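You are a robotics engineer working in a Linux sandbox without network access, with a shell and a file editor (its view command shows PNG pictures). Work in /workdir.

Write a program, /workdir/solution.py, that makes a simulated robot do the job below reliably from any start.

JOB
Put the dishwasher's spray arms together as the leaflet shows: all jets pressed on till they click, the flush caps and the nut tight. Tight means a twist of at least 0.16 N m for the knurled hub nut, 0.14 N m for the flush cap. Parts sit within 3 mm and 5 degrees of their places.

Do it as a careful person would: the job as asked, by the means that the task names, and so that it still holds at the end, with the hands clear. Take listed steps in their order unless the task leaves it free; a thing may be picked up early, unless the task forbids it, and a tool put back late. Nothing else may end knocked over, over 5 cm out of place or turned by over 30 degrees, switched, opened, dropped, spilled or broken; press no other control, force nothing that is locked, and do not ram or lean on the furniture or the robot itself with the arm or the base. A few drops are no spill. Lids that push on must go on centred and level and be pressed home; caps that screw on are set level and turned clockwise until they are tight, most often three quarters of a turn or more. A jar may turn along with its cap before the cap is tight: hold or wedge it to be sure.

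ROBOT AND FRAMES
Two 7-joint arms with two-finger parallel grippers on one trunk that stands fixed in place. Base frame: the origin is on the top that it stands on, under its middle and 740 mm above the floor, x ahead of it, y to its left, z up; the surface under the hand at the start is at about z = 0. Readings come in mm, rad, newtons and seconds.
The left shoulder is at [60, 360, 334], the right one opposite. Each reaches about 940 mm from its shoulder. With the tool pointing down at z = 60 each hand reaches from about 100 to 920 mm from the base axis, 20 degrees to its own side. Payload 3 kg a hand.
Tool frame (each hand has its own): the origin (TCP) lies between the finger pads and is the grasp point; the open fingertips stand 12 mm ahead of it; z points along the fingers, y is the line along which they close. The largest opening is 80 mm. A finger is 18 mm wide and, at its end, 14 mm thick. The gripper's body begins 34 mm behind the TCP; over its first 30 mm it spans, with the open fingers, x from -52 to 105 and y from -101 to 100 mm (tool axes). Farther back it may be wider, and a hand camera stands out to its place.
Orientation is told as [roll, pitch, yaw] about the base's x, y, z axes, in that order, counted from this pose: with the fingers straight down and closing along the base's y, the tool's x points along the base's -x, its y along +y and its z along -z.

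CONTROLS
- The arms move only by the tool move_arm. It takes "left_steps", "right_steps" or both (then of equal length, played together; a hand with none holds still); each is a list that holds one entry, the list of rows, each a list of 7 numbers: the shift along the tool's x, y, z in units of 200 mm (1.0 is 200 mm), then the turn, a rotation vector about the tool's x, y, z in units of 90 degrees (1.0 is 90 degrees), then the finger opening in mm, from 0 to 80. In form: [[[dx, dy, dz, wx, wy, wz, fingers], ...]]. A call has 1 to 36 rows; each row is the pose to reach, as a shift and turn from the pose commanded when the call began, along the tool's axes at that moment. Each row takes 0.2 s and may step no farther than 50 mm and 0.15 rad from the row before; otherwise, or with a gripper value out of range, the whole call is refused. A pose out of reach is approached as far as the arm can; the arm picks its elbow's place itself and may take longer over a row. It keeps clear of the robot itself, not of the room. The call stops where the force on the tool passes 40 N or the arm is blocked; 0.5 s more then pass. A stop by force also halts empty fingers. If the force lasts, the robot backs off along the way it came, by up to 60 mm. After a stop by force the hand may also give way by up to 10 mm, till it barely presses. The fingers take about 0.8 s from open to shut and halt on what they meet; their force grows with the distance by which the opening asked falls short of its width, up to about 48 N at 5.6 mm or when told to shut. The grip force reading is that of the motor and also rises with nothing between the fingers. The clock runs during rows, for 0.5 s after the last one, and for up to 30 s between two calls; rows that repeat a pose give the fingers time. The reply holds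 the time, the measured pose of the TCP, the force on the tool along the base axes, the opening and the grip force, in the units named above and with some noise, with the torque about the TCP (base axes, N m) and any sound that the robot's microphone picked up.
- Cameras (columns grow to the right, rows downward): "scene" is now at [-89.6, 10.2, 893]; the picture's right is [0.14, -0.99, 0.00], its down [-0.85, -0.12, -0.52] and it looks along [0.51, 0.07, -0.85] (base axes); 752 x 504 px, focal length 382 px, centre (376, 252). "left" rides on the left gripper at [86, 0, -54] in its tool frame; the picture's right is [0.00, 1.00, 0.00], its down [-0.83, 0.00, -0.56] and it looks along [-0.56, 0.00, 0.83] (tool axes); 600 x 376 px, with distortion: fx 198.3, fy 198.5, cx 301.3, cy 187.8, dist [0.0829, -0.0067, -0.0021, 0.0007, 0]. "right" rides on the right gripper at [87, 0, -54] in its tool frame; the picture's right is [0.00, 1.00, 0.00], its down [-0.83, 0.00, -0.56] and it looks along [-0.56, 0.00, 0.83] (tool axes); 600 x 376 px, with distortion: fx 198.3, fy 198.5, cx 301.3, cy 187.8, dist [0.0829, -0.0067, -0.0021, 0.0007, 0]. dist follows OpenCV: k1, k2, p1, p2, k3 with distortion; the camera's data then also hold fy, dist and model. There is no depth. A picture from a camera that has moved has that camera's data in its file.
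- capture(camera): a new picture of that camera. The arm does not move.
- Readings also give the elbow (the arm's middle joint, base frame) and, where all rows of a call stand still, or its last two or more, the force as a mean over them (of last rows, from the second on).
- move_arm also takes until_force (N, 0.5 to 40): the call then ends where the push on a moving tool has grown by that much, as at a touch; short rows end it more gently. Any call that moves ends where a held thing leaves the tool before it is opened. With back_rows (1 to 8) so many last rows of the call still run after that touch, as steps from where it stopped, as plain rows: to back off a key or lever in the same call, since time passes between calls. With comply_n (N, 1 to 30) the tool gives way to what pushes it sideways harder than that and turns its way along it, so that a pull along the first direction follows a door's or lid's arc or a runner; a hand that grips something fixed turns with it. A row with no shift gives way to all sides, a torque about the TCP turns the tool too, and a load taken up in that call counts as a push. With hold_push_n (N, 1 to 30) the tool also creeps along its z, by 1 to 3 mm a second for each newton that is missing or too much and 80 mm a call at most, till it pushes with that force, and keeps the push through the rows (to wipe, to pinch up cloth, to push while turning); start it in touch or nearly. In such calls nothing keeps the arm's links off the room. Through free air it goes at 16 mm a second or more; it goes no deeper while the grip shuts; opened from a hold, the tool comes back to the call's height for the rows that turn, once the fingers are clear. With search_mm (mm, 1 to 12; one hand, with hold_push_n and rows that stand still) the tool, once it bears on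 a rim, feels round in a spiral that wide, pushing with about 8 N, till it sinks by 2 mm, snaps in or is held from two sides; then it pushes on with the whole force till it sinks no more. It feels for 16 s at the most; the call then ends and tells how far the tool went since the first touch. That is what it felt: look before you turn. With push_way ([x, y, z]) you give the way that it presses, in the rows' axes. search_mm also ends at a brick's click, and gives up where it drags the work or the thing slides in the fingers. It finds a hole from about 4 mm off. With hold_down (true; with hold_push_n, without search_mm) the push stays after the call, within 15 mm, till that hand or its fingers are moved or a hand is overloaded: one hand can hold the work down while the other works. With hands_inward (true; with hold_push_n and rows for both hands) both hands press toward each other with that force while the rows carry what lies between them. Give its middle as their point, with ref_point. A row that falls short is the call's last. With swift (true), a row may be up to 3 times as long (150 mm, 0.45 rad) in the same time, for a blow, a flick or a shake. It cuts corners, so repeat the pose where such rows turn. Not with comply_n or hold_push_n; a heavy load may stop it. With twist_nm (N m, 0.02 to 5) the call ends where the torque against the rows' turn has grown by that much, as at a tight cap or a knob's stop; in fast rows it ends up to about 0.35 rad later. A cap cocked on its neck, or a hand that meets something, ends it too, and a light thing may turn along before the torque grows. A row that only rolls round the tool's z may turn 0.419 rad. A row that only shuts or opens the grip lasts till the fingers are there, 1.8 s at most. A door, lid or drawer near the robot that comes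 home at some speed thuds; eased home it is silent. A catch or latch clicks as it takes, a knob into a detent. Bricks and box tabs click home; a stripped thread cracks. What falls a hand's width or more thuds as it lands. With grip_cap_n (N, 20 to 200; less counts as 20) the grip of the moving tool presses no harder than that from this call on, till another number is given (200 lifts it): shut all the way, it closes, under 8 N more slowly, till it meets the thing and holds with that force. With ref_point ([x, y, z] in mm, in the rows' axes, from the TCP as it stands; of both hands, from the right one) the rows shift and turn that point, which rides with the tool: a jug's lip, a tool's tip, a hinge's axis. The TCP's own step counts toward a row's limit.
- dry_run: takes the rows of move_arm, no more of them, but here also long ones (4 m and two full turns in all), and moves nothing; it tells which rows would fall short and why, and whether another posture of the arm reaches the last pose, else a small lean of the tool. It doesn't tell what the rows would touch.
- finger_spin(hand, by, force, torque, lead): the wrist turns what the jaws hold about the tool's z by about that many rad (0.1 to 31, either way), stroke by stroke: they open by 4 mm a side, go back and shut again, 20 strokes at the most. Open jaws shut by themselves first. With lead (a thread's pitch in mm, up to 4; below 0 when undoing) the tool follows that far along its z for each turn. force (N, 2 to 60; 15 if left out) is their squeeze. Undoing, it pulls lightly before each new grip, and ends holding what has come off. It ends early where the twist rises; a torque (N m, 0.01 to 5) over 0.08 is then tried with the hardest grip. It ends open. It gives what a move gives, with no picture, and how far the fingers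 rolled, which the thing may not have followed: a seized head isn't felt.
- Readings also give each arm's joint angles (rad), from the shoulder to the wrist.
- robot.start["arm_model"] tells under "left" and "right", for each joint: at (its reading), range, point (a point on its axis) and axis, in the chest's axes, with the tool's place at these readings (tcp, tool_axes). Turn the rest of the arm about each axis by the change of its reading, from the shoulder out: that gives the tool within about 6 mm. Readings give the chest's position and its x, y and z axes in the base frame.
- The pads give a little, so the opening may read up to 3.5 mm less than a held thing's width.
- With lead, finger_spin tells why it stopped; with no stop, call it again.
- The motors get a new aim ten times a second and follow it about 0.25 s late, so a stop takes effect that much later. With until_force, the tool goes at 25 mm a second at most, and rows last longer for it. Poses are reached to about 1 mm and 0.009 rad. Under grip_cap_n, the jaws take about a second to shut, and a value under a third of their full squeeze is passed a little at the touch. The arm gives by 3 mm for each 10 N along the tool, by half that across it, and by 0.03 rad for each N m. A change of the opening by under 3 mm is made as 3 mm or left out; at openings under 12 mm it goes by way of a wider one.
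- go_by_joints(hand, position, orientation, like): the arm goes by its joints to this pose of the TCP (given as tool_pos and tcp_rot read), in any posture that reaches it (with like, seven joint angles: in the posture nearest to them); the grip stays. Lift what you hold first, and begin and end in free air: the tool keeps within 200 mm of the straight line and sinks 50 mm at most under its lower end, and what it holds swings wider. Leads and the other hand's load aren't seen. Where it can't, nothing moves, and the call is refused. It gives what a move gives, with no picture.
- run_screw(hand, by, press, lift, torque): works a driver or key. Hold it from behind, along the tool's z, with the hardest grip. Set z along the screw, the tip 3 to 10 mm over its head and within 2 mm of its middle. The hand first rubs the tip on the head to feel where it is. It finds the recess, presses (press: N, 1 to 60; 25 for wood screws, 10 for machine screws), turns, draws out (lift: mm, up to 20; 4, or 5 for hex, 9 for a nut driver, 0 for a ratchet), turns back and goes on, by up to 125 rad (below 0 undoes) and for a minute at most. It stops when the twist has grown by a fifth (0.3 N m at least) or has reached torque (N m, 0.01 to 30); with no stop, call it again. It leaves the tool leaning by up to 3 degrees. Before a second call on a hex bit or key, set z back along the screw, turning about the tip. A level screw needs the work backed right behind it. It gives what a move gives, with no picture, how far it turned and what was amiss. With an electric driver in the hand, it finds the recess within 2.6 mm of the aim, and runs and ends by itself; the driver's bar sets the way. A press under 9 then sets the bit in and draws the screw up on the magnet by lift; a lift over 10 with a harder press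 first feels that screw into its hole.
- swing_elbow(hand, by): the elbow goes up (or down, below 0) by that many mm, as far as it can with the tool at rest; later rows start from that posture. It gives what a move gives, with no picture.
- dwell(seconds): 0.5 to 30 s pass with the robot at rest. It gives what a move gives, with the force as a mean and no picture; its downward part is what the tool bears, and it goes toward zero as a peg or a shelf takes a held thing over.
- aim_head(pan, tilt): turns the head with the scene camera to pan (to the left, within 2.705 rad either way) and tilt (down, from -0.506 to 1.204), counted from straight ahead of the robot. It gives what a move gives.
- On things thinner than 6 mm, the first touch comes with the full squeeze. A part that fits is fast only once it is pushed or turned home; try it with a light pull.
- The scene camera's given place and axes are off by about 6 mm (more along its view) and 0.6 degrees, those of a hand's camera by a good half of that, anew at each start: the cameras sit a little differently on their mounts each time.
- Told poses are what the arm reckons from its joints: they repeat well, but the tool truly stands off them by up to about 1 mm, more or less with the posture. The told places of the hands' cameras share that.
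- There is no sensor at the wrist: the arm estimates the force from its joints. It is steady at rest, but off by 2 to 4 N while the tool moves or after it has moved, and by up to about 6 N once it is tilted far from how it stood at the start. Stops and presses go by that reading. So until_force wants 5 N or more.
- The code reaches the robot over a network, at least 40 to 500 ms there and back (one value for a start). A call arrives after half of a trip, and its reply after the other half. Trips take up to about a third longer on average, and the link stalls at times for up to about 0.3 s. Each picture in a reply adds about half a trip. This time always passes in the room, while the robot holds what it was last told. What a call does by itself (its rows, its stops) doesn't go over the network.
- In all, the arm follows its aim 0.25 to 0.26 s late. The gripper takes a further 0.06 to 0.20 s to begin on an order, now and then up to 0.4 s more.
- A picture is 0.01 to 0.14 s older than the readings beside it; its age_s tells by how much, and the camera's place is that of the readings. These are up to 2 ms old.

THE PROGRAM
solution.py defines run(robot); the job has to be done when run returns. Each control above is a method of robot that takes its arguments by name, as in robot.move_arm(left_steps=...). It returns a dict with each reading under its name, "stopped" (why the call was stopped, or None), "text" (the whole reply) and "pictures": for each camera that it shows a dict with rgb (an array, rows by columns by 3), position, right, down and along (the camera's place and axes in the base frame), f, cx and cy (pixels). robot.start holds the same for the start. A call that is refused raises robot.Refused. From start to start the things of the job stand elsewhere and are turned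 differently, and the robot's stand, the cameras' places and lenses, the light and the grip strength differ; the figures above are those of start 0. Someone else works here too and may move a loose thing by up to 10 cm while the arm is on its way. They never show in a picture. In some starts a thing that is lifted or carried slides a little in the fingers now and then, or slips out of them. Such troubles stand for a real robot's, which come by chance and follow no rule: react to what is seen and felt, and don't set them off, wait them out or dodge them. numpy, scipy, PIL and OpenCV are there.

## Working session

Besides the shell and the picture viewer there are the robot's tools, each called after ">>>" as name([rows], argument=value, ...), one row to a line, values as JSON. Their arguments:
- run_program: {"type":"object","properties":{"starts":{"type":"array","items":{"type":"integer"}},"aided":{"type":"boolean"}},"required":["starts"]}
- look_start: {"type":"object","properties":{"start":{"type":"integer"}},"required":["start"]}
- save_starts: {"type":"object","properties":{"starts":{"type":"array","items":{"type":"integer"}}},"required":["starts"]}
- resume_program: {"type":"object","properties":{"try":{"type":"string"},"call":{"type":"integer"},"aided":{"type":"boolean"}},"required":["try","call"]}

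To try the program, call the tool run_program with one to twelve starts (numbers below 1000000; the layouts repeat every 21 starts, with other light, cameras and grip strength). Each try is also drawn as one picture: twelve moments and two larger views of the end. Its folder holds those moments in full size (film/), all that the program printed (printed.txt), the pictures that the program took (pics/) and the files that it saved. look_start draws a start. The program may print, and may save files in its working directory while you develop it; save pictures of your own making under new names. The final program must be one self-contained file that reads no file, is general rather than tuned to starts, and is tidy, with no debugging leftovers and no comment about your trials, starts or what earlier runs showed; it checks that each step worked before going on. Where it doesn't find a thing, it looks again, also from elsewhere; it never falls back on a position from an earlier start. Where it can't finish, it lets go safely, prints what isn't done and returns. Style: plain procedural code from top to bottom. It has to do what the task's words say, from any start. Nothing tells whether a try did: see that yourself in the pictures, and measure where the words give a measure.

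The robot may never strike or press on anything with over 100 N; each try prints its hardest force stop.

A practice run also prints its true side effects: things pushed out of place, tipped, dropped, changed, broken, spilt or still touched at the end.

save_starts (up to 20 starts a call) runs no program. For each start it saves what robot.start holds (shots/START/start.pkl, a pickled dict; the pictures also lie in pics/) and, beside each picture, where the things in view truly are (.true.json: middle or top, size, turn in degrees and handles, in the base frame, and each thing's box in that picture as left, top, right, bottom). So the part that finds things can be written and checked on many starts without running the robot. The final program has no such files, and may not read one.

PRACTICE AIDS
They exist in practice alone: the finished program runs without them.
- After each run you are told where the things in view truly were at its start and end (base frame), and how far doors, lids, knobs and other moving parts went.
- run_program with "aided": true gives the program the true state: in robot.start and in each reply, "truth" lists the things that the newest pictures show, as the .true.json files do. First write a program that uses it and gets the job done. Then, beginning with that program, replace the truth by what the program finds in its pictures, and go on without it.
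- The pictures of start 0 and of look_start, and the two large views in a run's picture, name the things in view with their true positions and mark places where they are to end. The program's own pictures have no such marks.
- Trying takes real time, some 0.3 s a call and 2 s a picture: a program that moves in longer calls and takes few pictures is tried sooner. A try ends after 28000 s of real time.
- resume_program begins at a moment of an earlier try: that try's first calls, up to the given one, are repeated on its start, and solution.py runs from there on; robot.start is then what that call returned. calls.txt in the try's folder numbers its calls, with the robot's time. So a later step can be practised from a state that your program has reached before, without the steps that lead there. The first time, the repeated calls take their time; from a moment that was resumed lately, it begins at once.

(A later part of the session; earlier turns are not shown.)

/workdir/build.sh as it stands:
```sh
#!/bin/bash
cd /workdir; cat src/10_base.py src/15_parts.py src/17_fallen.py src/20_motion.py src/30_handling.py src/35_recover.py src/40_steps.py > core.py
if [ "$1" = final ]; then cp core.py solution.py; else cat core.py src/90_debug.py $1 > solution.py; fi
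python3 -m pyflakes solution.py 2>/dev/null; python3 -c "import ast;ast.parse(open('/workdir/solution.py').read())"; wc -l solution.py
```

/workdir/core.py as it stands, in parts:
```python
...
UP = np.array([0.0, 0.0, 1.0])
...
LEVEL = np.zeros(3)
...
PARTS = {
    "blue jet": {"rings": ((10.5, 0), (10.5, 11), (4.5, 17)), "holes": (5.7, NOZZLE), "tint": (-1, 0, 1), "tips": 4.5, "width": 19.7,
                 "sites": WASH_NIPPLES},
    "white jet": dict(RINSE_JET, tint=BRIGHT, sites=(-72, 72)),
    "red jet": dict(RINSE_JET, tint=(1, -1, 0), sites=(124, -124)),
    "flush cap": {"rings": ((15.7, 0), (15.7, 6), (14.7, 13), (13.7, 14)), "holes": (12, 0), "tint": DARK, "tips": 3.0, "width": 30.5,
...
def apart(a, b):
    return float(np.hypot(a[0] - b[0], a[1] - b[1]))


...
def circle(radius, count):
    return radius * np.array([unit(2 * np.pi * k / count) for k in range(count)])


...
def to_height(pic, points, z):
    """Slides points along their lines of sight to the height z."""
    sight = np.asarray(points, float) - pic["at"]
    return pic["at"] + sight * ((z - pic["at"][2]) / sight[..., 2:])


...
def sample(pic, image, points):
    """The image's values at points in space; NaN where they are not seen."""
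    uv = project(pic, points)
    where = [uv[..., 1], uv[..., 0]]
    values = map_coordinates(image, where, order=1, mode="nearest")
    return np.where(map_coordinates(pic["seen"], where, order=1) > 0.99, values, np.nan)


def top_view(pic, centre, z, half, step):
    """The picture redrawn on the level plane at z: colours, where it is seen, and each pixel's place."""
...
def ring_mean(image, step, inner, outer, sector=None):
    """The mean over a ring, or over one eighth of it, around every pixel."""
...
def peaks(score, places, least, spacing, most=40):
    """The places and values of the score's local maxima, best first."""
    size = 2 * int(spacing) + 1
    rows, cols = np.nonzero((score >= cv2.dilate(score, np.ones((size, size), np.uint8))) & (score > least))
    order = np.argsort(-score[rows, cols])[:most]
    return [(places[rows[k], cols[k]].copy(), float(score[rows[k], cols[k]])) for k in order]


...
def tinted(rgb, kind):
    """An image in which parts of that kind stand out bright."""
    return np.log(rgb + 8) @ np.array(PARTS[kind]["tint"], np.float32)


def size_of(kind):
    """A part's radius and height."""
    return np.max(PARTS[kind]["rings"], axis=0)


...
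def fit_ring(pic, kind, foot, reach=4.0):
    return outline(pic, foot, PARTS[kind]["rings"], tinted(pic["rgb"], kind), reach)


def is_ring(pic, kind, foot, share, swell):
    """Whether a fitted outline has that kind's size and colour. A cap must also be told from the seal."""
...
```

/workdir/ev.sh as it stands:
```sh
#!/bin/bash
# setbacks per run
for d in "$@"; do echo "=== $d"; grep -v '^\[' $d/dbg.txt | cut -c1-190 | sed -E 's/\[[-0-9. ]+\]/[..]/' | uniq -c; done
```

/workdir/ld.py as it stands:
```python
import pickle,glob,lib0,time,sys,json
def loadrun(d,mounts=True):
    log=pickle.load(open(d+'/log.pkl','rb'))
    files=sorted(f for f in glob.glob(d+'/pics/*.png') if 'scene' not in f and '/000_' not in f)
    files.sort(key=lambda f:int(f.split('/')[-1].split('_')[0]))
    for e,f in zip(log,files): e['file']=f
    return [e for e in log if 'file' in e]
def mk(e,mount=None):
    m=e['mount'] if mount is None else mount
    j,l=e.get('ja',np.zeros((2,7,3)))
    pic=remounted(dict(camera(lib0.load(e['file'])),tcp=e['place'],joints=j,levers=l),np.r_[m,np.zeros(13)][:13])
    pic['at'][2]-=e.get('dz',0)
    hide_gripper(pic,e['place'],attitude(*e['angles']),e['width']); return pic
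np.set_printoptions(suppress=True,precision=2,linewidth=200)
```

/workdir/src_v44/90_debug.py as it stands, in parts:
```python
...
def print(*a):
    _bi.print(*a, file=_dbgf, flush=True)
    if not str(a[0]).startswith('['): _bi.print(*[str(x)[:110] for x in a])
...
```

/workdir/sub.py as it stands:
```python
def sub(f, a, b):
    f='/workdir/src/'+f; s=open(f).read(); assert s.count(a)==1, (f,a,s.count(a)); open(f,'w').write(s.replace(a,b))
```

View /workdir/v/a.png

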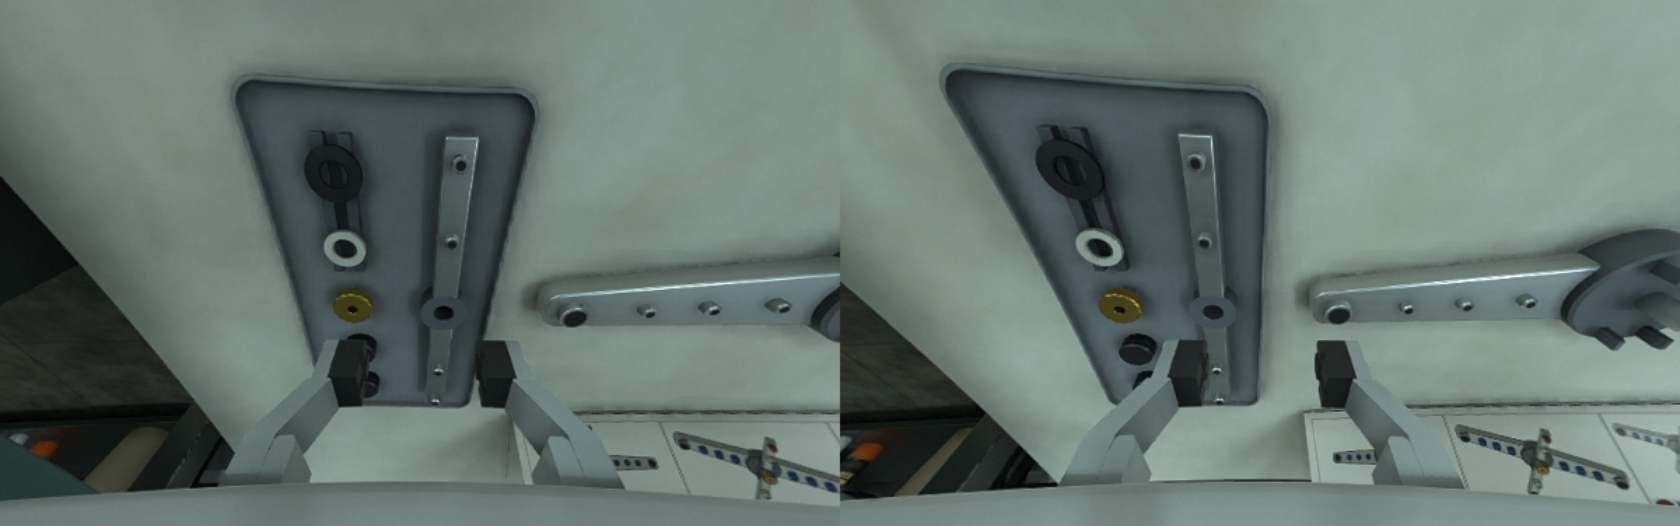

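```bash
cd /workdir && cat > /tmp/s2.py <<'E'
exec(open('core.py').read()); exec(open('ld.py').read())
def diag(pic,centre,half=10,kind='hub seal'):
    radius,height=size_of(kind)
    rgb, seen, places = top_view(pic, centre, centre[2] + height, np.add(half, radius + 8), 1.5)
    image = tinted(rgb, kind)
    face = [ring_mean(image, 1.5, PARTS[kind]["holes"][1] + 1.5, radius - 3, k) for k in range(8)]
    around = [ring_mean(image, 1.5, radius + 2, radius + 6, k) for k in range(8)]
    score = (np.min(face, 0) - np.median(around, 0)) * seen
    out=[]
    for top,sc in peaks(score, places, 0.03, radius / 1.5, 3):
        fits=[fit_ring(pic, kind, top - height * UP + nudge) for nudge in np.r_[[LEVEL], circle(5, 4)]]
        f=max(fits,key=lambda f:f[1])
        out.append((top[:2].round(),round(sc,2),f[0].round(1),round(f[1],2),round(f[2],2),is_ring(pic,kind,*f)))
    return out
for run,calls in (('runs/045_start136',(32,35,38,41)),('runs/044_start136',(770,773))):
    E={e['call']:e for e in loadrun(run)}
    for c in calls:
        for z in (4.,12.):
            p=mk(E[c]); ctr=to_height(p,np.array([363,-264,16.]),z+4)-4*UP
            print(c,z,diag(p,ctr)[:2])
E
python3 /tmp/s2.py
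```

```text
32 4.0 [(array([ 370., -268.]), 0.5, array([ 366. , -267.1,    4. ]), np.float64(0.92), np.float64(0.66), np.True_), (array([ 400., -263.]), 0.05, array([ 401.1, -263.6,    4. ]), np.float64(0.29), np.float64(-1.55), False)]
32 12.0 [(array([ 366., -264.]), 0.55, array([ 363.5, -264.5,   12. ]), np.float64(0.92), np.float64(-0.17), np.True_), (array([ 398., -261.]), 0.08, array([ 397.3, -260.7,   12. ]), np.float64(0.4), np.float64(-1.82), False)]
35 4.0 [(array([ 361., -261.]), 0.4, array([ 365.9, -269.7,    4. ]), np.float64(0.92), np.float64(0.49), np.True_)]
35 12.0 [(array([ 357., -259.]), 0.43, array([ 363.5, -264.5,   12. ]), np.float64(0.88), np.float64(-0.33), np.True_)]
38 4.0 [(array([ 360., -265.]), 0.5, array([ 365.7, -266.9,    4. ]), np.float64(0.9), np.float64(0.64), np.True_), (array([ 400., -263.]), 0.04, array([ 400.9, -262.6,    4. ]), np.float64(0.44), np.float64(-0.99), False)]
38 12.0 [(array([ 357., -262.]), 0.55, array([ 363.3, -264.3,   12. ]), np.float64(0.92), np.float64(-0.17), np.True_), (array([ 398., -261.]), 0.08, array([ 397.1, -260.2,   12. ]), np.float64(0.39), np.float64(-1.67), False)]
41 4.0 [(array([ 361., -261.]), 0.4, array([ 366.5, -262.2,    4. ]), np.float64(0.4), np.float64(-2.09), False)]
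41 12.0 [(array([ 357., -259.]), 0.43, array([ 363.7, -264.4,   12. ]), np.float64(0.9), np.float64(-0.29), np.True_)]
770 4.0 [(array([ 360., -265.]), 0.52, array([ 365.9, -266.8,    4. ]), np.float64(0.93), np.float64(0.66), np.True_)]
770 12.0 [(array([ 366., -264.]), 0.56, array([ 363.4, -264.2,   12. ]), np.float64(0.93), np.float64(-0.16), np.True_), (array([ 398., -261.]), 0.06, array([ 396.8, -261.7,   12. ]), np.float64(0.33), np.float64(-2.17), False)]
773 4.0 [(array([ 361., -261.]), 0.41, array([ 366.1, -269.3,    4. ]), np.float64(0.88), np.float64(0.51), np.True_)]
773 12.0 [(array([ 359., -256.]), 0.46, array([ 363.5, -264.1,   12. ]), np.float64(0.89), np.float64(-0.31), np.True_)]
```

```bash
cd /workdir && nproc && cat > /tmp/s3.py <<'E'
exec(open('core.py').read()); exec(open('ld.py').read())
import multiprocessing as mp, collections
NAMES={"flush cap":"flush cap","hub seal":"hub seal","washer":"bearing washer","hub nut":"knurled hub nut"}
def sight2(pic, kind, centre, half, var):
    radius, height = size_of(kind)
    rgb, seen, places = top_view(pic, centre, centre[2] + height, np.add(half, radius + 8), 1.5)
    image = tinted(rgb, kind)
    face = [ring_mean(image, 1.5, PARTS[kind]["holes"][1] + 1.5, radius - 3, k) for k in range(8)]
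    around = [ring_mean(image, 1.5, radius + 2, radius + 6, k) for k in range(8)]
    if var in (0,1): score = (np.min(face, 0) - np.median(around, 0)) * seen
    if var in (2,3): score = (np.min(face, 0) - np.mean(around, 0)) * seen
    if var in (4,): score = (np.min(face, 0) - np.percentile(around, 75, axis=0)) * seen
    nud=np.r_[[LEVEL], circle(5, 4)] if var in (0,2,4) else np.r_[[LEVEL], circle(5, 4), circle(9,6)]
    fits = [max((fit_ring(pic, kind, top - height * UP + nudge) for nudge in nud), key=lambda fit: fit[1])
            for top, _ in peaks(score, places, 0.08, radius / 1.5, 6)]
    return [np.r_[fit[0], 0.0] for fit in fits if is_ring(pic, kind, *fit)]
def job(run):
    out=[]
    try: L=loadrun(run)
    except Exception as e: return out
    n=collections.Counter()
    for e in L:
        kind=[k for k in NAMES if 'put on' in (e['tag'] or '') and k.split()[-1] in e['tag'].split()[-1]]
        if not kind or not e['truth'] or abs(e['place'][2]-130)>3 or e['load'] or abs(e['angles'][0])>0.1: continue
        kind=kind[0]; n[e['tag']]+=1
        if n[e['tag']]>3: continue
        pic=mk(e); x,y=e['place'][:2]; ctr=np.array([x+30,y,4.]); h=size_of(kind)[1]
        T=[to_height(pic,np.r_[t['centre'][:2],t['foot_top_z'][1]],4+h) for t in e['truth'] if t['name']==NAMES[kind] and t['tilt']<5]
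        vis=[t for t in T if abs(t[0]-ctr[0])<135 and abs(t[1]-ctr[1])<135 and not np.isnan(sample(pic,pic['seen'],t+circle(22,12))).any()]
        for var in range(5):
            S=sight2(pic,kind,ctr,(140,130),var)
            out.append((kind,var,len(vis),sum(any(apart(s,t)<3.5 for s in S) for t in vis),sum(all(apart(s,t)>6 for t in T) for s in S)))
    return out
runs=sorted(glob.glob('runs/04[2-5]*'))
with mp.Pool(4) as p: R=sum(p.map(job,runs),[])
for kind in NAMES:
    for var in range(5):
        r=np.array([x[2:] for x in R if x[:2]==(kind,var)]); print(kind,var,len(r),r.sum(0))
E
time python3 /tmp/s3.py
```

```text
2
flush cap 0 131 [97 84  7]
flush cap 1 131 [97 84  6]
flush cap 2 131 [97 84  3]
flush cap 3 131 [97 84  2]
flush cap 4 131 [97 83  6]
hub seal 0 100 [95 95 68]
hub seal 1 100 [95 95 76]
hub seal 2 100 [95 95 66]
hub seal 3 100 [95 95 72]
hub seal 4 100 [95 95 64]
washer 0 61 [58 58  0]
washer 1 61 [58 58  0]
washer 2 61 [58 58  0]
washer 3 61 [58 58  0]
washer 4 61 [58 58  0]
hub nut 0 43 [37 37  0]
hub nut 1 43 [37 37  0]
hub nut 2 43 [37 37  0]
hub nut 3 43 [37 37  0]
hub nut 4 43 [37 37  0]
real	7m28.465s
user	12m16.131s
sys	2m4.984s
```

```bash
cd /workdir && cat > /tmp/s4.py <<'E'
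exec(open('/tmp/s3.py').read().split('def job')[0])
rng=np.random.default_rng(0)
tot=collections.Counter()
for run,calls in (('runs/045_start136',(32,35,38,41)),('runs/044_start136',(770,773))):
    E={e['call']:e for e in loadrun(run)}
    for c in calls:
        p=mk(E[c]); ctr=to_height(p,np.array([363,-264,16.]),8)-4*UP
        row=[]
        for var in (0,2,4):
            row.append(sum(any(apart(s,ctr)<3 for s in sight2(p,'hub seal',ctr+np.r_[rng.uniform(-4,4,2),0],10,var)) for _ in range(6)))
        print(c,row)
E
time OMP_NUM_THREADS=1 python3 /tmp/s4.py
```

```text
32 [6, 6, 6]
35 [2, 6, 6]
38 [6, 6, 6]
41 [1, 6, 6]
770 [6, 6, 6]
773 [4, 6, 6]
real	0m8.334s
user	0m7.438s
sys	0m0.799s
```

```bash
cd /workdir && python3 - <<'E'
from sub import sub
sub('15_parts.py', 'score = (np.min(face, 0) - np.median(around, 0)) * seen', 'score = (np.min(face, 0) - np.mean(around, 0)) * seen')
E
./build.sh; ./ev.sh runs/044_start1{21,27,31,32} | cut -c1-150; grep -n "INJECT\|find_rinse\|spot_rinse" runs/044_start121/dbg.txt | cut -c1-200 | head -50
```

```text
1504 solution.py
=== runs/044_start121
      1 put on the rinse arm: the rinse arm slipped out of the fingers
      1 put on the rinse arm: it is not in its place
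      8 put on the rinse arm: no loose rinse arm is to be seen
      1 Not done: put on the rinse arm; put on the washer; put on the hub nut; tighten the hub nut; press on the white jet at -72 mm; press on the whi
=== runs/044_start127
      1 press on the blue jet at -112 mm: the blue jet is no longer where it was seen
      1 press on the blue jet at 112 mm: the blue jet does not go on
      1 put on the rinse arm: the rinse arm slipped out of the fingers
      1 press on the white jet at -72 mm: the white jet slipped out of the fingers
      4 press on the white jet at 72 mm: no loose white jet is to be seen
      1 Traceback (most recent call last):
      1   File "solution.py", line 1498, in run
      1     try: _run(_Spy(robot))
      1          ~~~~^^^^^^^^^^^^^
      1   File "solution.py", line 1406, in run
      1     while steps and attempt(robot, *steps[..]):
      1                     ~~~~~~~^^^^^^^^^^^^^^^^^^
      1   File "solution.py", line 1494, in attempt
      1     return _attempt(robot, name, step, *details)
      1   File "solution.py", line 1372, in attempt
      1     step(robot, *details)
      1     ~~~~^^^^^^^^^^^^^^^^^
      1   File "solution.py", line 1318, in fit_rinse_jet
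      1     fetch(robot, "left", kind)
      1     ~~~~~^^^^^^^^^^^^^^^^^^^^^
      1   File "solution.py", line 994, in fetch
      1     finder = take(robot, hand, kind)
      1   File "solution.py", line 1432, in g
      1     r = f(*a, **k)
      1   File "solution.py", line 980, in take
      1     finder, sightings = search(robot, hand, kind)
      1                         ~~~~~~^^^^^^^^^^^^^^^^^^^
      1   File "solution.py", line 834, in search
      1     first = look_down(robot, finder, kind, (x, y, 130))
      1   File "solution.py", line 822, in look_down
      1     travel(robot, hand, np.array(place, float), yaw)
      1     ~~~~~~^^^^^^^^^^^^^^^^^^^^^^^^^^^^^^^^^^^^^^^^^^
      1   File "solution.py", line 660, in travel
      1     go(robot, hand, place, angles, [(point, upright(hand, point, turn)) for point, turn in way])
      1     ~~^^^^^^^^^^^^^^^^^^^^^^^^^^^^^^^^^^^^^^^^^^^^^^^^^^^^^^^^^^^^^^^^^^^^^^^^^^^^^^^^^^^^^^^^^^
      1   File "solution.py", line 619, in go
      1     glide(robot, hand, [*by_way_of, (place, angles)], 42.0)
      1     ~~~~~^^^^^^^^^^^^^^^^^^^^^^^^^^^^^^^^^^^^^^^^^^^^^^^^^^
      1   File "solution.py", line 614, in glide
      1     if send(robot, {hand: rows}, **options)["stopped"]:
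      1        ~~~~^^^^^^^^^^^^^^^^^^^^^^^^^^^^^^^^
      1   File "solution.py", line 577, in send
      1     state["reply"] = robot.move_arm(**steps, **options)
      1                      ~~~~~~~~~~~~~~^^^^^^^^^^^^^^^^^^^^
      1   File "solution.py", line 1508, in _inject
      1     if state['reply']['t'] > 3600: raise RuntimeError('practice time is up')
      1                                    ^^^^^^^^^^^^^^^^^^^^^^^^^^^^^^^^^^^^^^^^^
      1 RuntimeError: practice time is up
      1 
=== runs/044_start131
      1 put on the rinse arm: the rinse arm slipped out of the fingers
      1 put on the rinse arm: it is not in its place
      1 put on the hub nut: the hub nut slipped out of the fingers
      1 put on the hub nut: it is not in its place
      3 put on the hub nut: the fingers shut on no hub nut
      2 put on the hub nut: no loose hub nut is to be seen
      1 Traceback (most recent call last):
      1   File "solution.py", line 1498, in run
      1     try: _run(_Spy(robot))
      1          ~~~~^^^^^^^^^^^^^
      1   File "solution.py", line 1406, in run
      1     while steps and attempt(robot, *steps[..]):
      1                     ~~~~~~~^^^^^^^^^^^^^^^^^^
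      1   File "solution.py", line 1494, in attempt
      1     return _attempt(robot, name, step, *details)
      1   File "solution.py", line 1372, in attempt
      1     step(robot, *details)
      1     ~~~~^^^^^^^^^^^^^^^^^
      1   File "solution.py", line 1228, in put_on
      1     fetch(robot, hand, kind)
      1     ~~~~~^^^^^^^^^^^^^^^^^^^
      1   File "solution.py", line 994, in fetch
      1     finder = take(robot, hand, kind)
      1   File "solution.py", line 1432, in g
      1     r = f(*a, **k)
      1   File "solution.py", line 978, in take
      1     found = (recover_rinse_arm if kind == "rinse arm" else recover)(robot, hand, kind) if kind in state["astray"] else None
      1             ~~~~~~~~~~~~~~~~~~~~~~~~~~~~~~~~~~~~~~~~~~~~~~~~~~~~~~~^^^^^^^^^^^^^^^^^^^
      1   File "solution.py", line 1432, in g
      1     r = f(*a, **k)
      1   File "solution.py", line 1142, in recover
      1     poses = examine(robot, finder, kind, spot)
      1   File "solution.py", line 1432, in g
      1     r = f(*a, **k)
      1   File "solution.py", line 1070, in examine
      1     pics = [look_down(robot, hand, kind, at_height(spot, 100), yaw) for yaw in (1.3, 0.0, -1.3)]
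      1             ~~~~~~~~~^^^^^^^^^^^^^^^^^^^^^^^^^^^^^^^^^^^^^^^^^^^^^^
      1   File "solution.py", line 822, in look_down
      1     travel(robot, hand, np.array(place, float), yaw)
      1     ~~~~~~^^^^^^^^^^^^^^^^^^^^^^^^^^^^^^^^^^^^^^^^^^
      1   File "solution.py", line 660, in travel
      1     go(robot, hand, place, angles, [(point, upright(hand, point, turn)) for point, turn in way])
      1     ~~^^^^^^^^^^^^^^^^^^^^^^^^^^^^^^^^^^^^^^^^^^^^^^^^^^^^^^^^^^^^^^^^^^^^^^^^^^^^^^^^^^^^^^^^^^
      1   File "solution.py", line 619, in go
      1     glide(robot, hand, [*by_way_of, (place, angles)], 42.0)
      1     ~~~~~^^^^^^^^^^^^^^^^^^^^^^^^^^^^^^^^^^^^^^^^^^^^^^^^^^
      1   File "solution.py", line 614, in glide
      1     if send(robot, {hand: rows}, **options)["stopped"]:
      1        ~~~~^^^^^^^^^^^^^^^^^^^^^^^^^^^^^^^^
      1   File "solution.py", line 577, in send
      1     state["reply"] = robot.move_arm(**steps, **options)
      1                      ~~~~~~~~~~~~~~^^^^^^^^^^^^^^^^^^^^
      1   File "solution.py", line 1508, in _inject
      1     if state['reply']['t'] > 3600: raise RuntimeError('practice time is up')
      1                                    ^^^^^^^^^^^^^^^^^^^^^^^^^^^^^^^^^^^^^^^^^
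      1 RuntimeError: practice time is up
      1 
=== runs/044_start132
      1 put on the rinse arm: the rinse arm slipped out of the fingers
      1 put on the rinse arm: it is not in its place
      1 put on the hub nut: the hub nut slipped out of the fingers
      1 put on the hub nut: it is not in its place
      1 press on the white jet at 72 mm: the white jet slipped out of the fingers
      2 press on the white jet at 72 mm: the fingers find no room beside the white jet
      1 Traceback (most recent call last):
      1   File "solution.py", line 1498, in run
      1     try: _run(_Spy(robot))
      1          ~~~~^^^^^^^^^^^^^
      1   File "solution.py", line 1406, in run
      1     while steps and attempt(robot, *steps[..]):
      1                     ~~~~~~~^^^^^^^^^^^^^^^^^^
      1   File "solution.py", line 1494, in attempt
      1     return _attempt(robot, name, step, *details)
      1   File "solution.py", line 1372, in attempt
      1     step(robot, *details)
      1     ~~~~^^^^^^^^^^^^^^^^^
      1   File "solution.py", line 1318, in fit_rinse_jet
      1     fetch(robot, "left", kind)
      1     ~~~~~^^^^^^^^^^^^^^^^^^^^^
      1   File "solution.py", line 994, in fetch
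      1     finder = take(robot, hand, kind)
      1   File "solution.py", line 1432, in g
      1     r = f(*a, **k)
      1   File "solution.py", line 980, in take
      1     finder, sightings = search(robot, hand, kind)
      1                         ~~~~~~^^^^^^^^^^^^^^^^^^^
      1   File "solution.py", line 834, in search
      1     first = look_down(robot, finder, kind, (x, y, 130))
      1   File "solution.py", line 820, in look_down
      1     park(robot, OTHER[hand])
      1     ~~~~^^^^^^^^^^^^^^^^^^^^
      1   File "solution.py", line 664, in park
      1     travel(robot, hand, np.array([385, (state["arm"][..] + state["table y"]) / 2 + 470 * SIDE[hand], HIGH]))
      1     ~~~~~~^^^^^^^^^^^^^^^^^^^^^^^^^^^^^^^^^^^^^^^^^^^^^^^^^^^^^^^^^^^^^^^^^^^^^^^^^^^^^^^^^^^^^^^^^^^^^^^^^
      1   File "solution.py", line 660, in travel
      1     go(robot, hand, place, angles, [(point, upright(hand, point, turn)) for point, turn in way])
      1     ~~^^^^^^^^^^^^^^^^^^^^^^^^^^^^^^^^^^^^^^^^^^^^^^^^^^^^^^^^^^^^^^^^^^^^^^^^^^^^^^^^^^^^^^^^^^
      1   File "solution.py", line 619, in go
      1     glide(robot, hand, [*by_way_of, (place, angles)], 42.0)
      1     ~~~~~^^^^^^^^^^^^^^^^^^^^^^^^^^^^^^^^^^^^^^^^^^^^^^^^^^
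      1   File "solution.py", line 614, in glide
      1     if send(robot, {hand: rows}, **options)["stopped"]:
      1        ~~~~^^^^^^^^^^^^^^^^^^^^^^^^^^^^^^^^
      1   File "solution.py", line 577, in send
      1     state["reply"] = robot.move_arm(**steps, **options)
      1                      ~~~~~~~~~~~~~~^^^^^^^^^^^^^^^^^^^^
      1   File "solution.py", line 1508, in _inject
      1     if state['reply']['t'] > 3600: raise RuntimeError('practice time is up')
      1                                    ^^^^^^^^^^^^^^^^^^^^^^^^^^^^^^^^^^^^^^^^^
      1 RuntimeError: practice time is up
      1 
244:[  766.3 #576] INJECT rinse arm row 4 of 9 from [ 475.  -294.5  110.1] 
249:[  790.9 #587] spot_rinse_arm {..} [426.32  18.67 110.  ] -> None 
250:[  797.0 #590] spot_rinse_arm {..} [426.32  18.67 110.  ] -> None 
251:[  803.0 #593] spot_rinse_arm {..} [456.32  -1.33 110.  ] -> None 
252:[  809.3 #596] spot_rinse_arm {..} [456.32  -1.33 110.  ] -> None 
253:[  815.4 #599] spot_rinse_arm {..} [426.32 -21.33 110.  ] -> None 
254:[  821.4 #602] spot_rinse_arm {..} [426.32 -21.33 110.  ] -> None 
255:[  827.5 #605] spot_rinse_arm {..} [426.32  58.67 110.  ] -> None 
256:[  833.5 #608] spot_rinse_arm {..} [426.32  58.67 110.  ] -> None 
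257:[  839.6 #611] spot_rinse_arm {..} [456.32  58.67 110.  ] -> None 
258:[  845.6 #614] spot_rinse_arm {..} [456.32  58.67 110.  ] -> None 
259:[  852.1 #617] spot_rinse_arm {..} [456.32 -61.33 110.  ] -> None 
260:[  858.1 #620] spot_rinse_arm {..} [456.32 -61.33 110.  ] -> None 
261:[  864.2 #623] spot_rinse_arm {..} [ 456.32 -121.33  110.  ] -> None 
262:[  870.5 #626] spot_rinse_arm {..} [ 456.32 -121.33  110.  ] -> None 
263:[  876.5 #629] spot_rinse_arm {..} [ 456.32 -181.33  110.  ] -> None 
264:[  882.6 #632] spot_rinse_arm {..} [ 456.32 -181.33  110.  ] -> None 
265:[  888.7 #635] spot_rinse_arm {..} [ 456.32 -241.33  110.  ] -> None 
266:[  894.8 #638] spot_rinse_arm {..} [ 456.32 -241.33  110.  ] -> None 
267:[  900.9 #641] spot_rinse_arm {..} [ 456.32 -301.33  110.  ] -> None 
268:[  906.9 #644] spot_rinse_arm {..} [ 456.32 -301.33  110.  ] -> None 
269:[  913.0 #647] spot_rinse_arm {..} [ 456.32 -361.33  110.  ] -> None 
270:[  919.0 #650] spot_rinse_arm {..} [ 456.32 -361.33  110.  ] -> None 
271:[  919.0 #650] find_rinse_arm  right rinse arm -> (None,None) 
273:[ 1035.6 #730] spot_rinse_arm {..} [426.32  18.67 110.  ] -> None 
274:[ 1041.7 #733] spot_rinse_arm {..} [426.32  18.67 110.  ] -> None 
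275:[ 1047.8 #736] spot_rinse_arm {..} [456.32  -1.33 110.  ] -> None 
276:[ 1053.9 #739] spot_rinse_arm {..} [456.32  -1.33 110.  ] -> None 
277:[ 1060.0 #742] spot_rinse_arm {..} [426.32 -21.33 110.  ] -> None 
278:[ 1066.1 #745] spot_rinse_arm {..} [426.32 -21.33 110.  ] -> None 
279:[ 1072.2 #748] spot_rinse_arm {..} [426.32  58.67 110.  ] -> None 
280:[ 1078.3 #751] spot_rinse_arm {..} [426.32  58.67 110.  ] -> None 
281:[ 1084.4 #754] spot_rinse_arm {..} [456.32  58.67 110.  ] -> None 
282:[ 1090.5 #757] spot_rinse_arm {..} [456.32  58.67 110.  ] -> None 
283:[ 1097.0 #760] spot_rinse_arm {..} [456.32 -61.33 110.  ] -> None 
284:[ 1103.1 #763] spot_rinse_arm {..} [456.32 -61.33 110.  ] -> None 
285:[ 1109.2 #766] spot_rinse_arm {..} [ 456.32 -121.33  110.  ] -> None 
286:[ 1115.3 #769] spot_rinse_arm {..} [ 456.32 -121.33  110.  ] -> None 
287:[ 1121.3 #772] spot_rinse_arm {..} [ 456.32 -181.33  110.  ] -> None 
288:[ 1127.4 #775] spot_rinse_arm {..} [ 456.32 -181.33  110.  ] -> None 
289:[ 1133.5 #778] spot_rinse_arm {..} [ 456.32 -241.33  110.  ] -> None 
290:[ 1139.5 #781] spot_rinse_arm {..} [ 456.32 -241.33  110.  ] -> None 
291:[ 1145.5 #784] spot_rinse_arm {..} [ 456.32 -301.33  110.  ] -> None 
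292:[ 1151.6 #787] spot_rinse_arm {..} [ 456.32 -301.33  110.  ] -> None 
293:[ 1157.7 #790] spot_rinse_arm {..} [ 456.32 -361.33  110.  ] -> None 
294:[ 1163.7 #793] spot_rinse_arm {..} [ 456.32 -361.33  110.  ] -> None 
295:[ 1163.7 #793] find_rinse_arm  right rinse arm -> (None,None) 
297:[ 1280.8 #873] spot_rinse_arm {..} [426.32  18.67 110.  ] -> None 
298:[ 1286.8 #876] spot_rinse_arm {..} [426.32  18.67 110.  ] -> None 
299:[ 1292.9 #879] spot_rinse_arm {..} [456.32  -1.33 110.  ] -> None 
```

```bash
cd /workdir && cat > /tmp/s5.py <<'E'
exec(open('core.py').read()); exec(open('ld.py').read())
E={e['call']:e for e in loadrun('runs/044_start121')}
ims=[cv2.imread(E[c]['file']) for c in (623,626,629,632)]
print([t for t in E[629]['truth'] if t['name']=='rinse arm'])
cv2.imwrite('v/a.png',cv2.resize(np.vstack([np.hstack(ims[:2]),np.hstack(ims[2:])]),None,fx=1.3,fy=1.3))
E
python3 /tmp/s5.py
```

```text
[{'name': 'rinse arm', 'centre': [462.0, -168.0, 34.0], 'size': [40.0, 276.0, 23.0], 'yaw': 98.0, 'tilt': 148, 'foot_top_z': [-7.0, 75.0]}]
```

View /workdir/v/a.png

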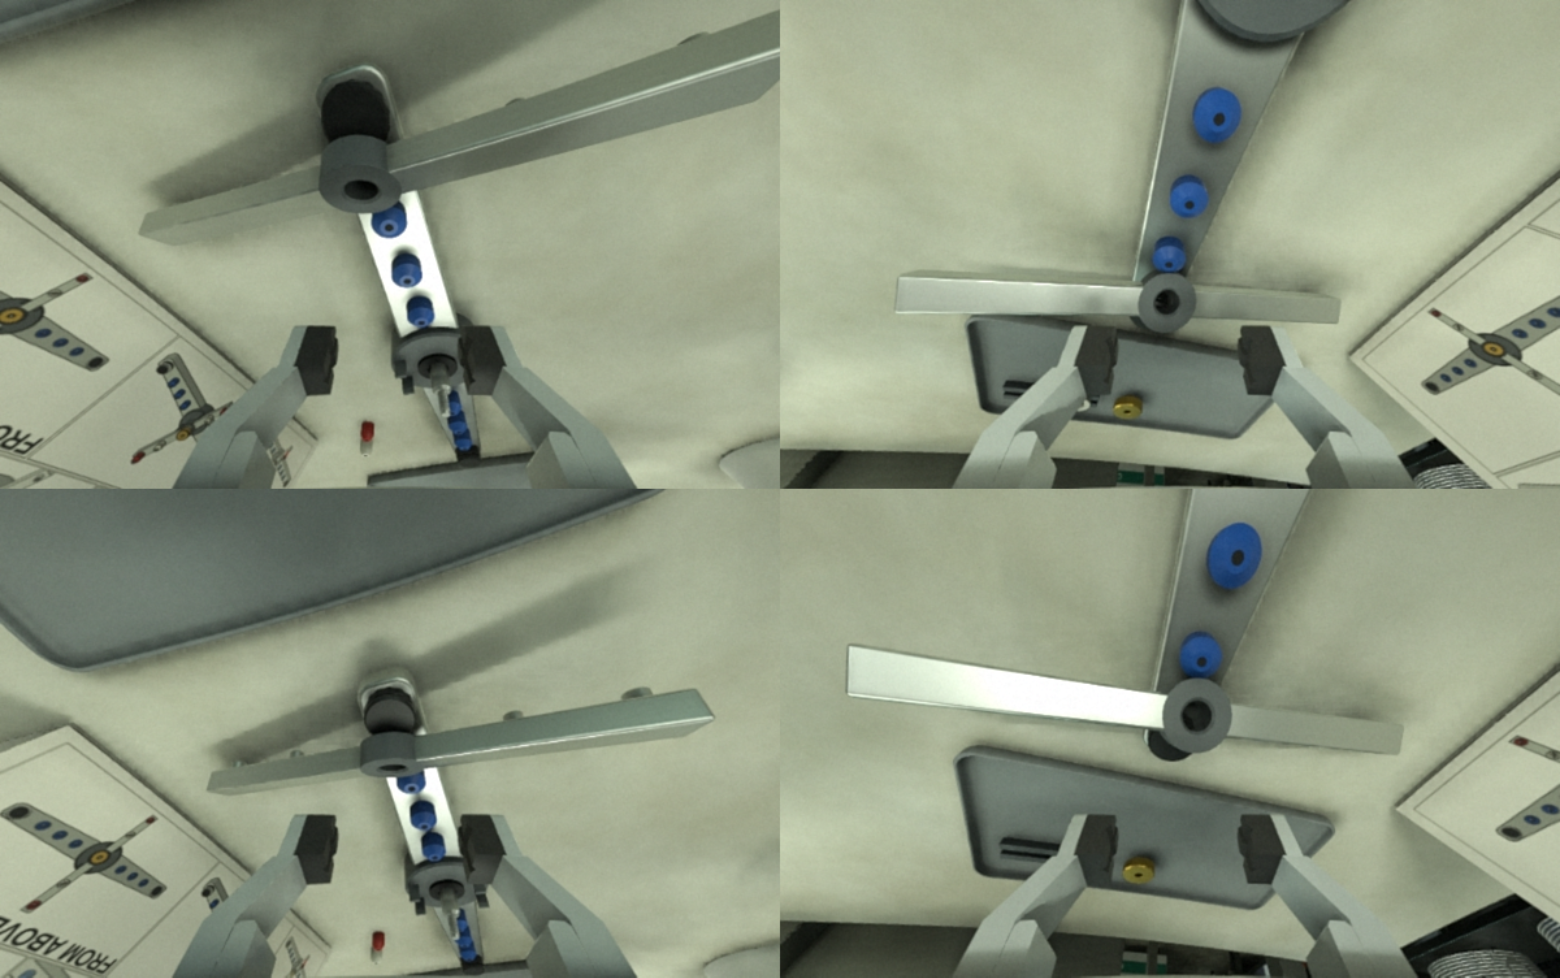

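```bash
cd /workdir && cat > /tmp/slips.py <<'E'
import glob,re
n=0;full=0
for f in sorted(glob.glob('runs/0[1-4]*/dbg.txt')):
    L=open(f).read().split('\n'); step='';inj=-99; t0=None
    for k,l in enumerate(L):
        if '=====' in l: step=l.split('=====')[1].split('(cpu')[0]
        if 'INJECT' in l: inj=k
        m=re.match(r'\[\s*([\d.]+) #(\d+)\] (take|grasp|grip_anyhow) ',l)
        if m: t0=float(m.group(1))
        if 'held thing left' in l and k-inj>3:
            t=float(re.match(r'\[\s*([\d.]+)',l).group(1))
            print(f[5:18],step,'dt',t0 and round(t-t0,1),re.findall(r'\[[-\d., ]+\]',l[20:])[-2], 'thud' in l, '->', 'OK' if any('assembled' in x for x in L) else 'notok')
E
python3 /tmp/slips.py
```

```text
036_start91/d  press on the blue jet at -112 mm  dt 2.4 [432.9, -1.0, 110.5] True -> OK
036_start91/d  press on the blue jet at 70 mm  dt 4.2 [478.9, 191.2, 94.9] False -> OK
039_start108/  put on the rinse arm  dt 1.3 [467.7, -186.5, 109.9] False -> OK
042_start122/  put on the rinse arm  dt 33.0 [489.7, 118.1, 104.5] False -> notok
042_start124/  press on the blue jet at -154 mm  dt 3.6 [428.3, -64.8, 109.3] False -> OK
042_start124/  put on the rinse arm  dt 1.3 [470.2, -391.0, 109.8] False -> OK
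043_start121/  put on the rinse arm  dt 3.1 [334.8, -53.9, 110.4] False -> notok
044_start133/  put on the left flush cap  dt 4.2 [344.9, -16.9, 109.8] False -> OK
044_start135/  put on the hub seal  dt 2.8 [374.0, -163.4, 109.4] True -> notok
044_start135/  put on the hub seal  dt 1.3 [329.1, -24.8, 100.2] False -> notokTraceback (most recent call last):
  File "/tmp/slips.py", line 11, in <module>
    t=float(re.match(r'\[\s*([\d.]+)',l).group(1))
            ^^^^^^^^^^^^^^^^^^^^^^^^^^^^^^^^^^
AttributeError: 'NoneType' object has no attribute 'group'
```

```bash
cd /workdir && ls runs | sed 's/_.*//' | uniq -c | awk '{printf "%s:%s ",$2,$1}'; echo; for d in runs/0[2-4]*; do if ! grep -q INJECT $d/printed.txt 2>/dev/null; then n=$(grep -c "slipped\|has slid" $d/printed.txt); [ "$n" != 0 ] && echo "$d $(grep -h 'slipped\|has slid' $d/printed.txt | cut -c1-90 | tr '\n' ';' | cut -c1-200) => $(grep -c assembled $d/printed.txt)"; fi; done | grep -v "04[0-4]" | head -40
```

```text
002:1 003:1 004:1 005:1 006:1 007:1 008:1 009:1 010:1 011:1 012:6 013:1 014:6 015:1 016:1 017:1 018:1 019:12 020:1 021:6 022:6 023:12 024:1 025:1 026:6 027:1 028:3 029:1 030:1 031:1 032:1 033:8 034:12 035:10 036:12 037:12 038:1 039:4 040:6 041:4 042:12 043:12 044:12 045:12 
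runs/021_start15 put on the hub nut: the hub nut slipped out of the fingers; => 0
runs/023_start47 press on the blue jet at 70 mm: the blue jet slipped out of the fingers; => 1
runs/023_start60 put on the rinse arm: the rinse arm slipped out of the fingers;put on the rinse arm: the rinse arm slipped out of the fingers; => 0
runs/031_start47 put on the right flush cap: the flush cap slipped out of the fingers; => 1
runs/036_start103 press on the blue jet at 112 mm: the blue jet slipped out of the fingers;put on the right flush cap: the flush cap slipped out of the fingers;press on the white jet at 72 mm: the white jet slipped out => 1
runs/036_start85 put on the washer: the washer slipped out of the fingers;press on the white jet at 72 mm: the white jet slipped out of the fingers; => 1
runs/036_start86 put on the washer: the washer slipped out of the fingers;press on the white jet at 72 mm: the white jet slipped out of the fingers;press on the red jet at -124 mm: the red jet slipped out of the finge => 1
runs/036_start87 press on the blue jet at 70 mm: the blue jet slipped out of the fingers;put on the hub seal: the hub seal slipped out of the fingers;put on the hub nut: the hub nut slipped out of the fingers;press on => 1
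runs/036_start88 put on the hub nut: the hub nut slipped out of the fingers; => 1
runs/036_start89 put on the left flush cap: the flush cap slipped out of the fingers; => 1
runs/036_start90 put on the left flush cap: the flush cap slipped out of the fingers;put on the rinse arm: the rinse arm slipped out of the fingers;put on the washer: the washer slipped out of the fingers;put on the h => 1
runs/036_start91 press on the blue jet at -112 mm: the blue jet slipped out of the fingers;press on the blue jet at -112 mm: the blue jet slipped out of the fingers;press on the blue jet at -70 mm: the blue jet has sl => 1
runs/036_start92 put on the hub seal: the hub seal slipped out of the fingers;put on the rinse arm: the rinse arm slipped out of the fingers;press on the red jet at 124 mm: the red jet slipped out of the fingers; => 1
runs/036_start93 press on the blue jet at -154 mm: the blue jet slipped out of the fingers;press on the blue jet at -112 mm: the blue jet slipped out of the fingers;put on the hub seal: the hub seal slipped out of the => 1
runs/036_start94 press on the white jet at -72 mm: the white jet slipped out of the fingers;press on the white jet at 72 mm: the white jet slipped out of the fingers; => 1
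runs/036_start95 press on the blue jet at -112 mm: the blue jet slipped out of the fingers; => 1
runs/037_start107 put on the rinse arm: the rinse arm slipped out of the fingers; => 1
runs/037_start112 while clearing the hands: the rinse arm slipped out of the fingers; => 1
runs/037_start115 put on the rinse arm: the rinse arm slipped out of the fingers;put on the rinse arm: the rinse arm slipped out of the fingers; => 0
runs/039_start108 put on the rinse arm: the rinse arm slipped out of the fingers; => 1
```

```bash
cd /workdir && ./build.sh final && awk 'length>140' solution.py | wc -l && cp solution.py final_v46.py && cp -r src src_v46
```

```text
1413 solution.py
0
```

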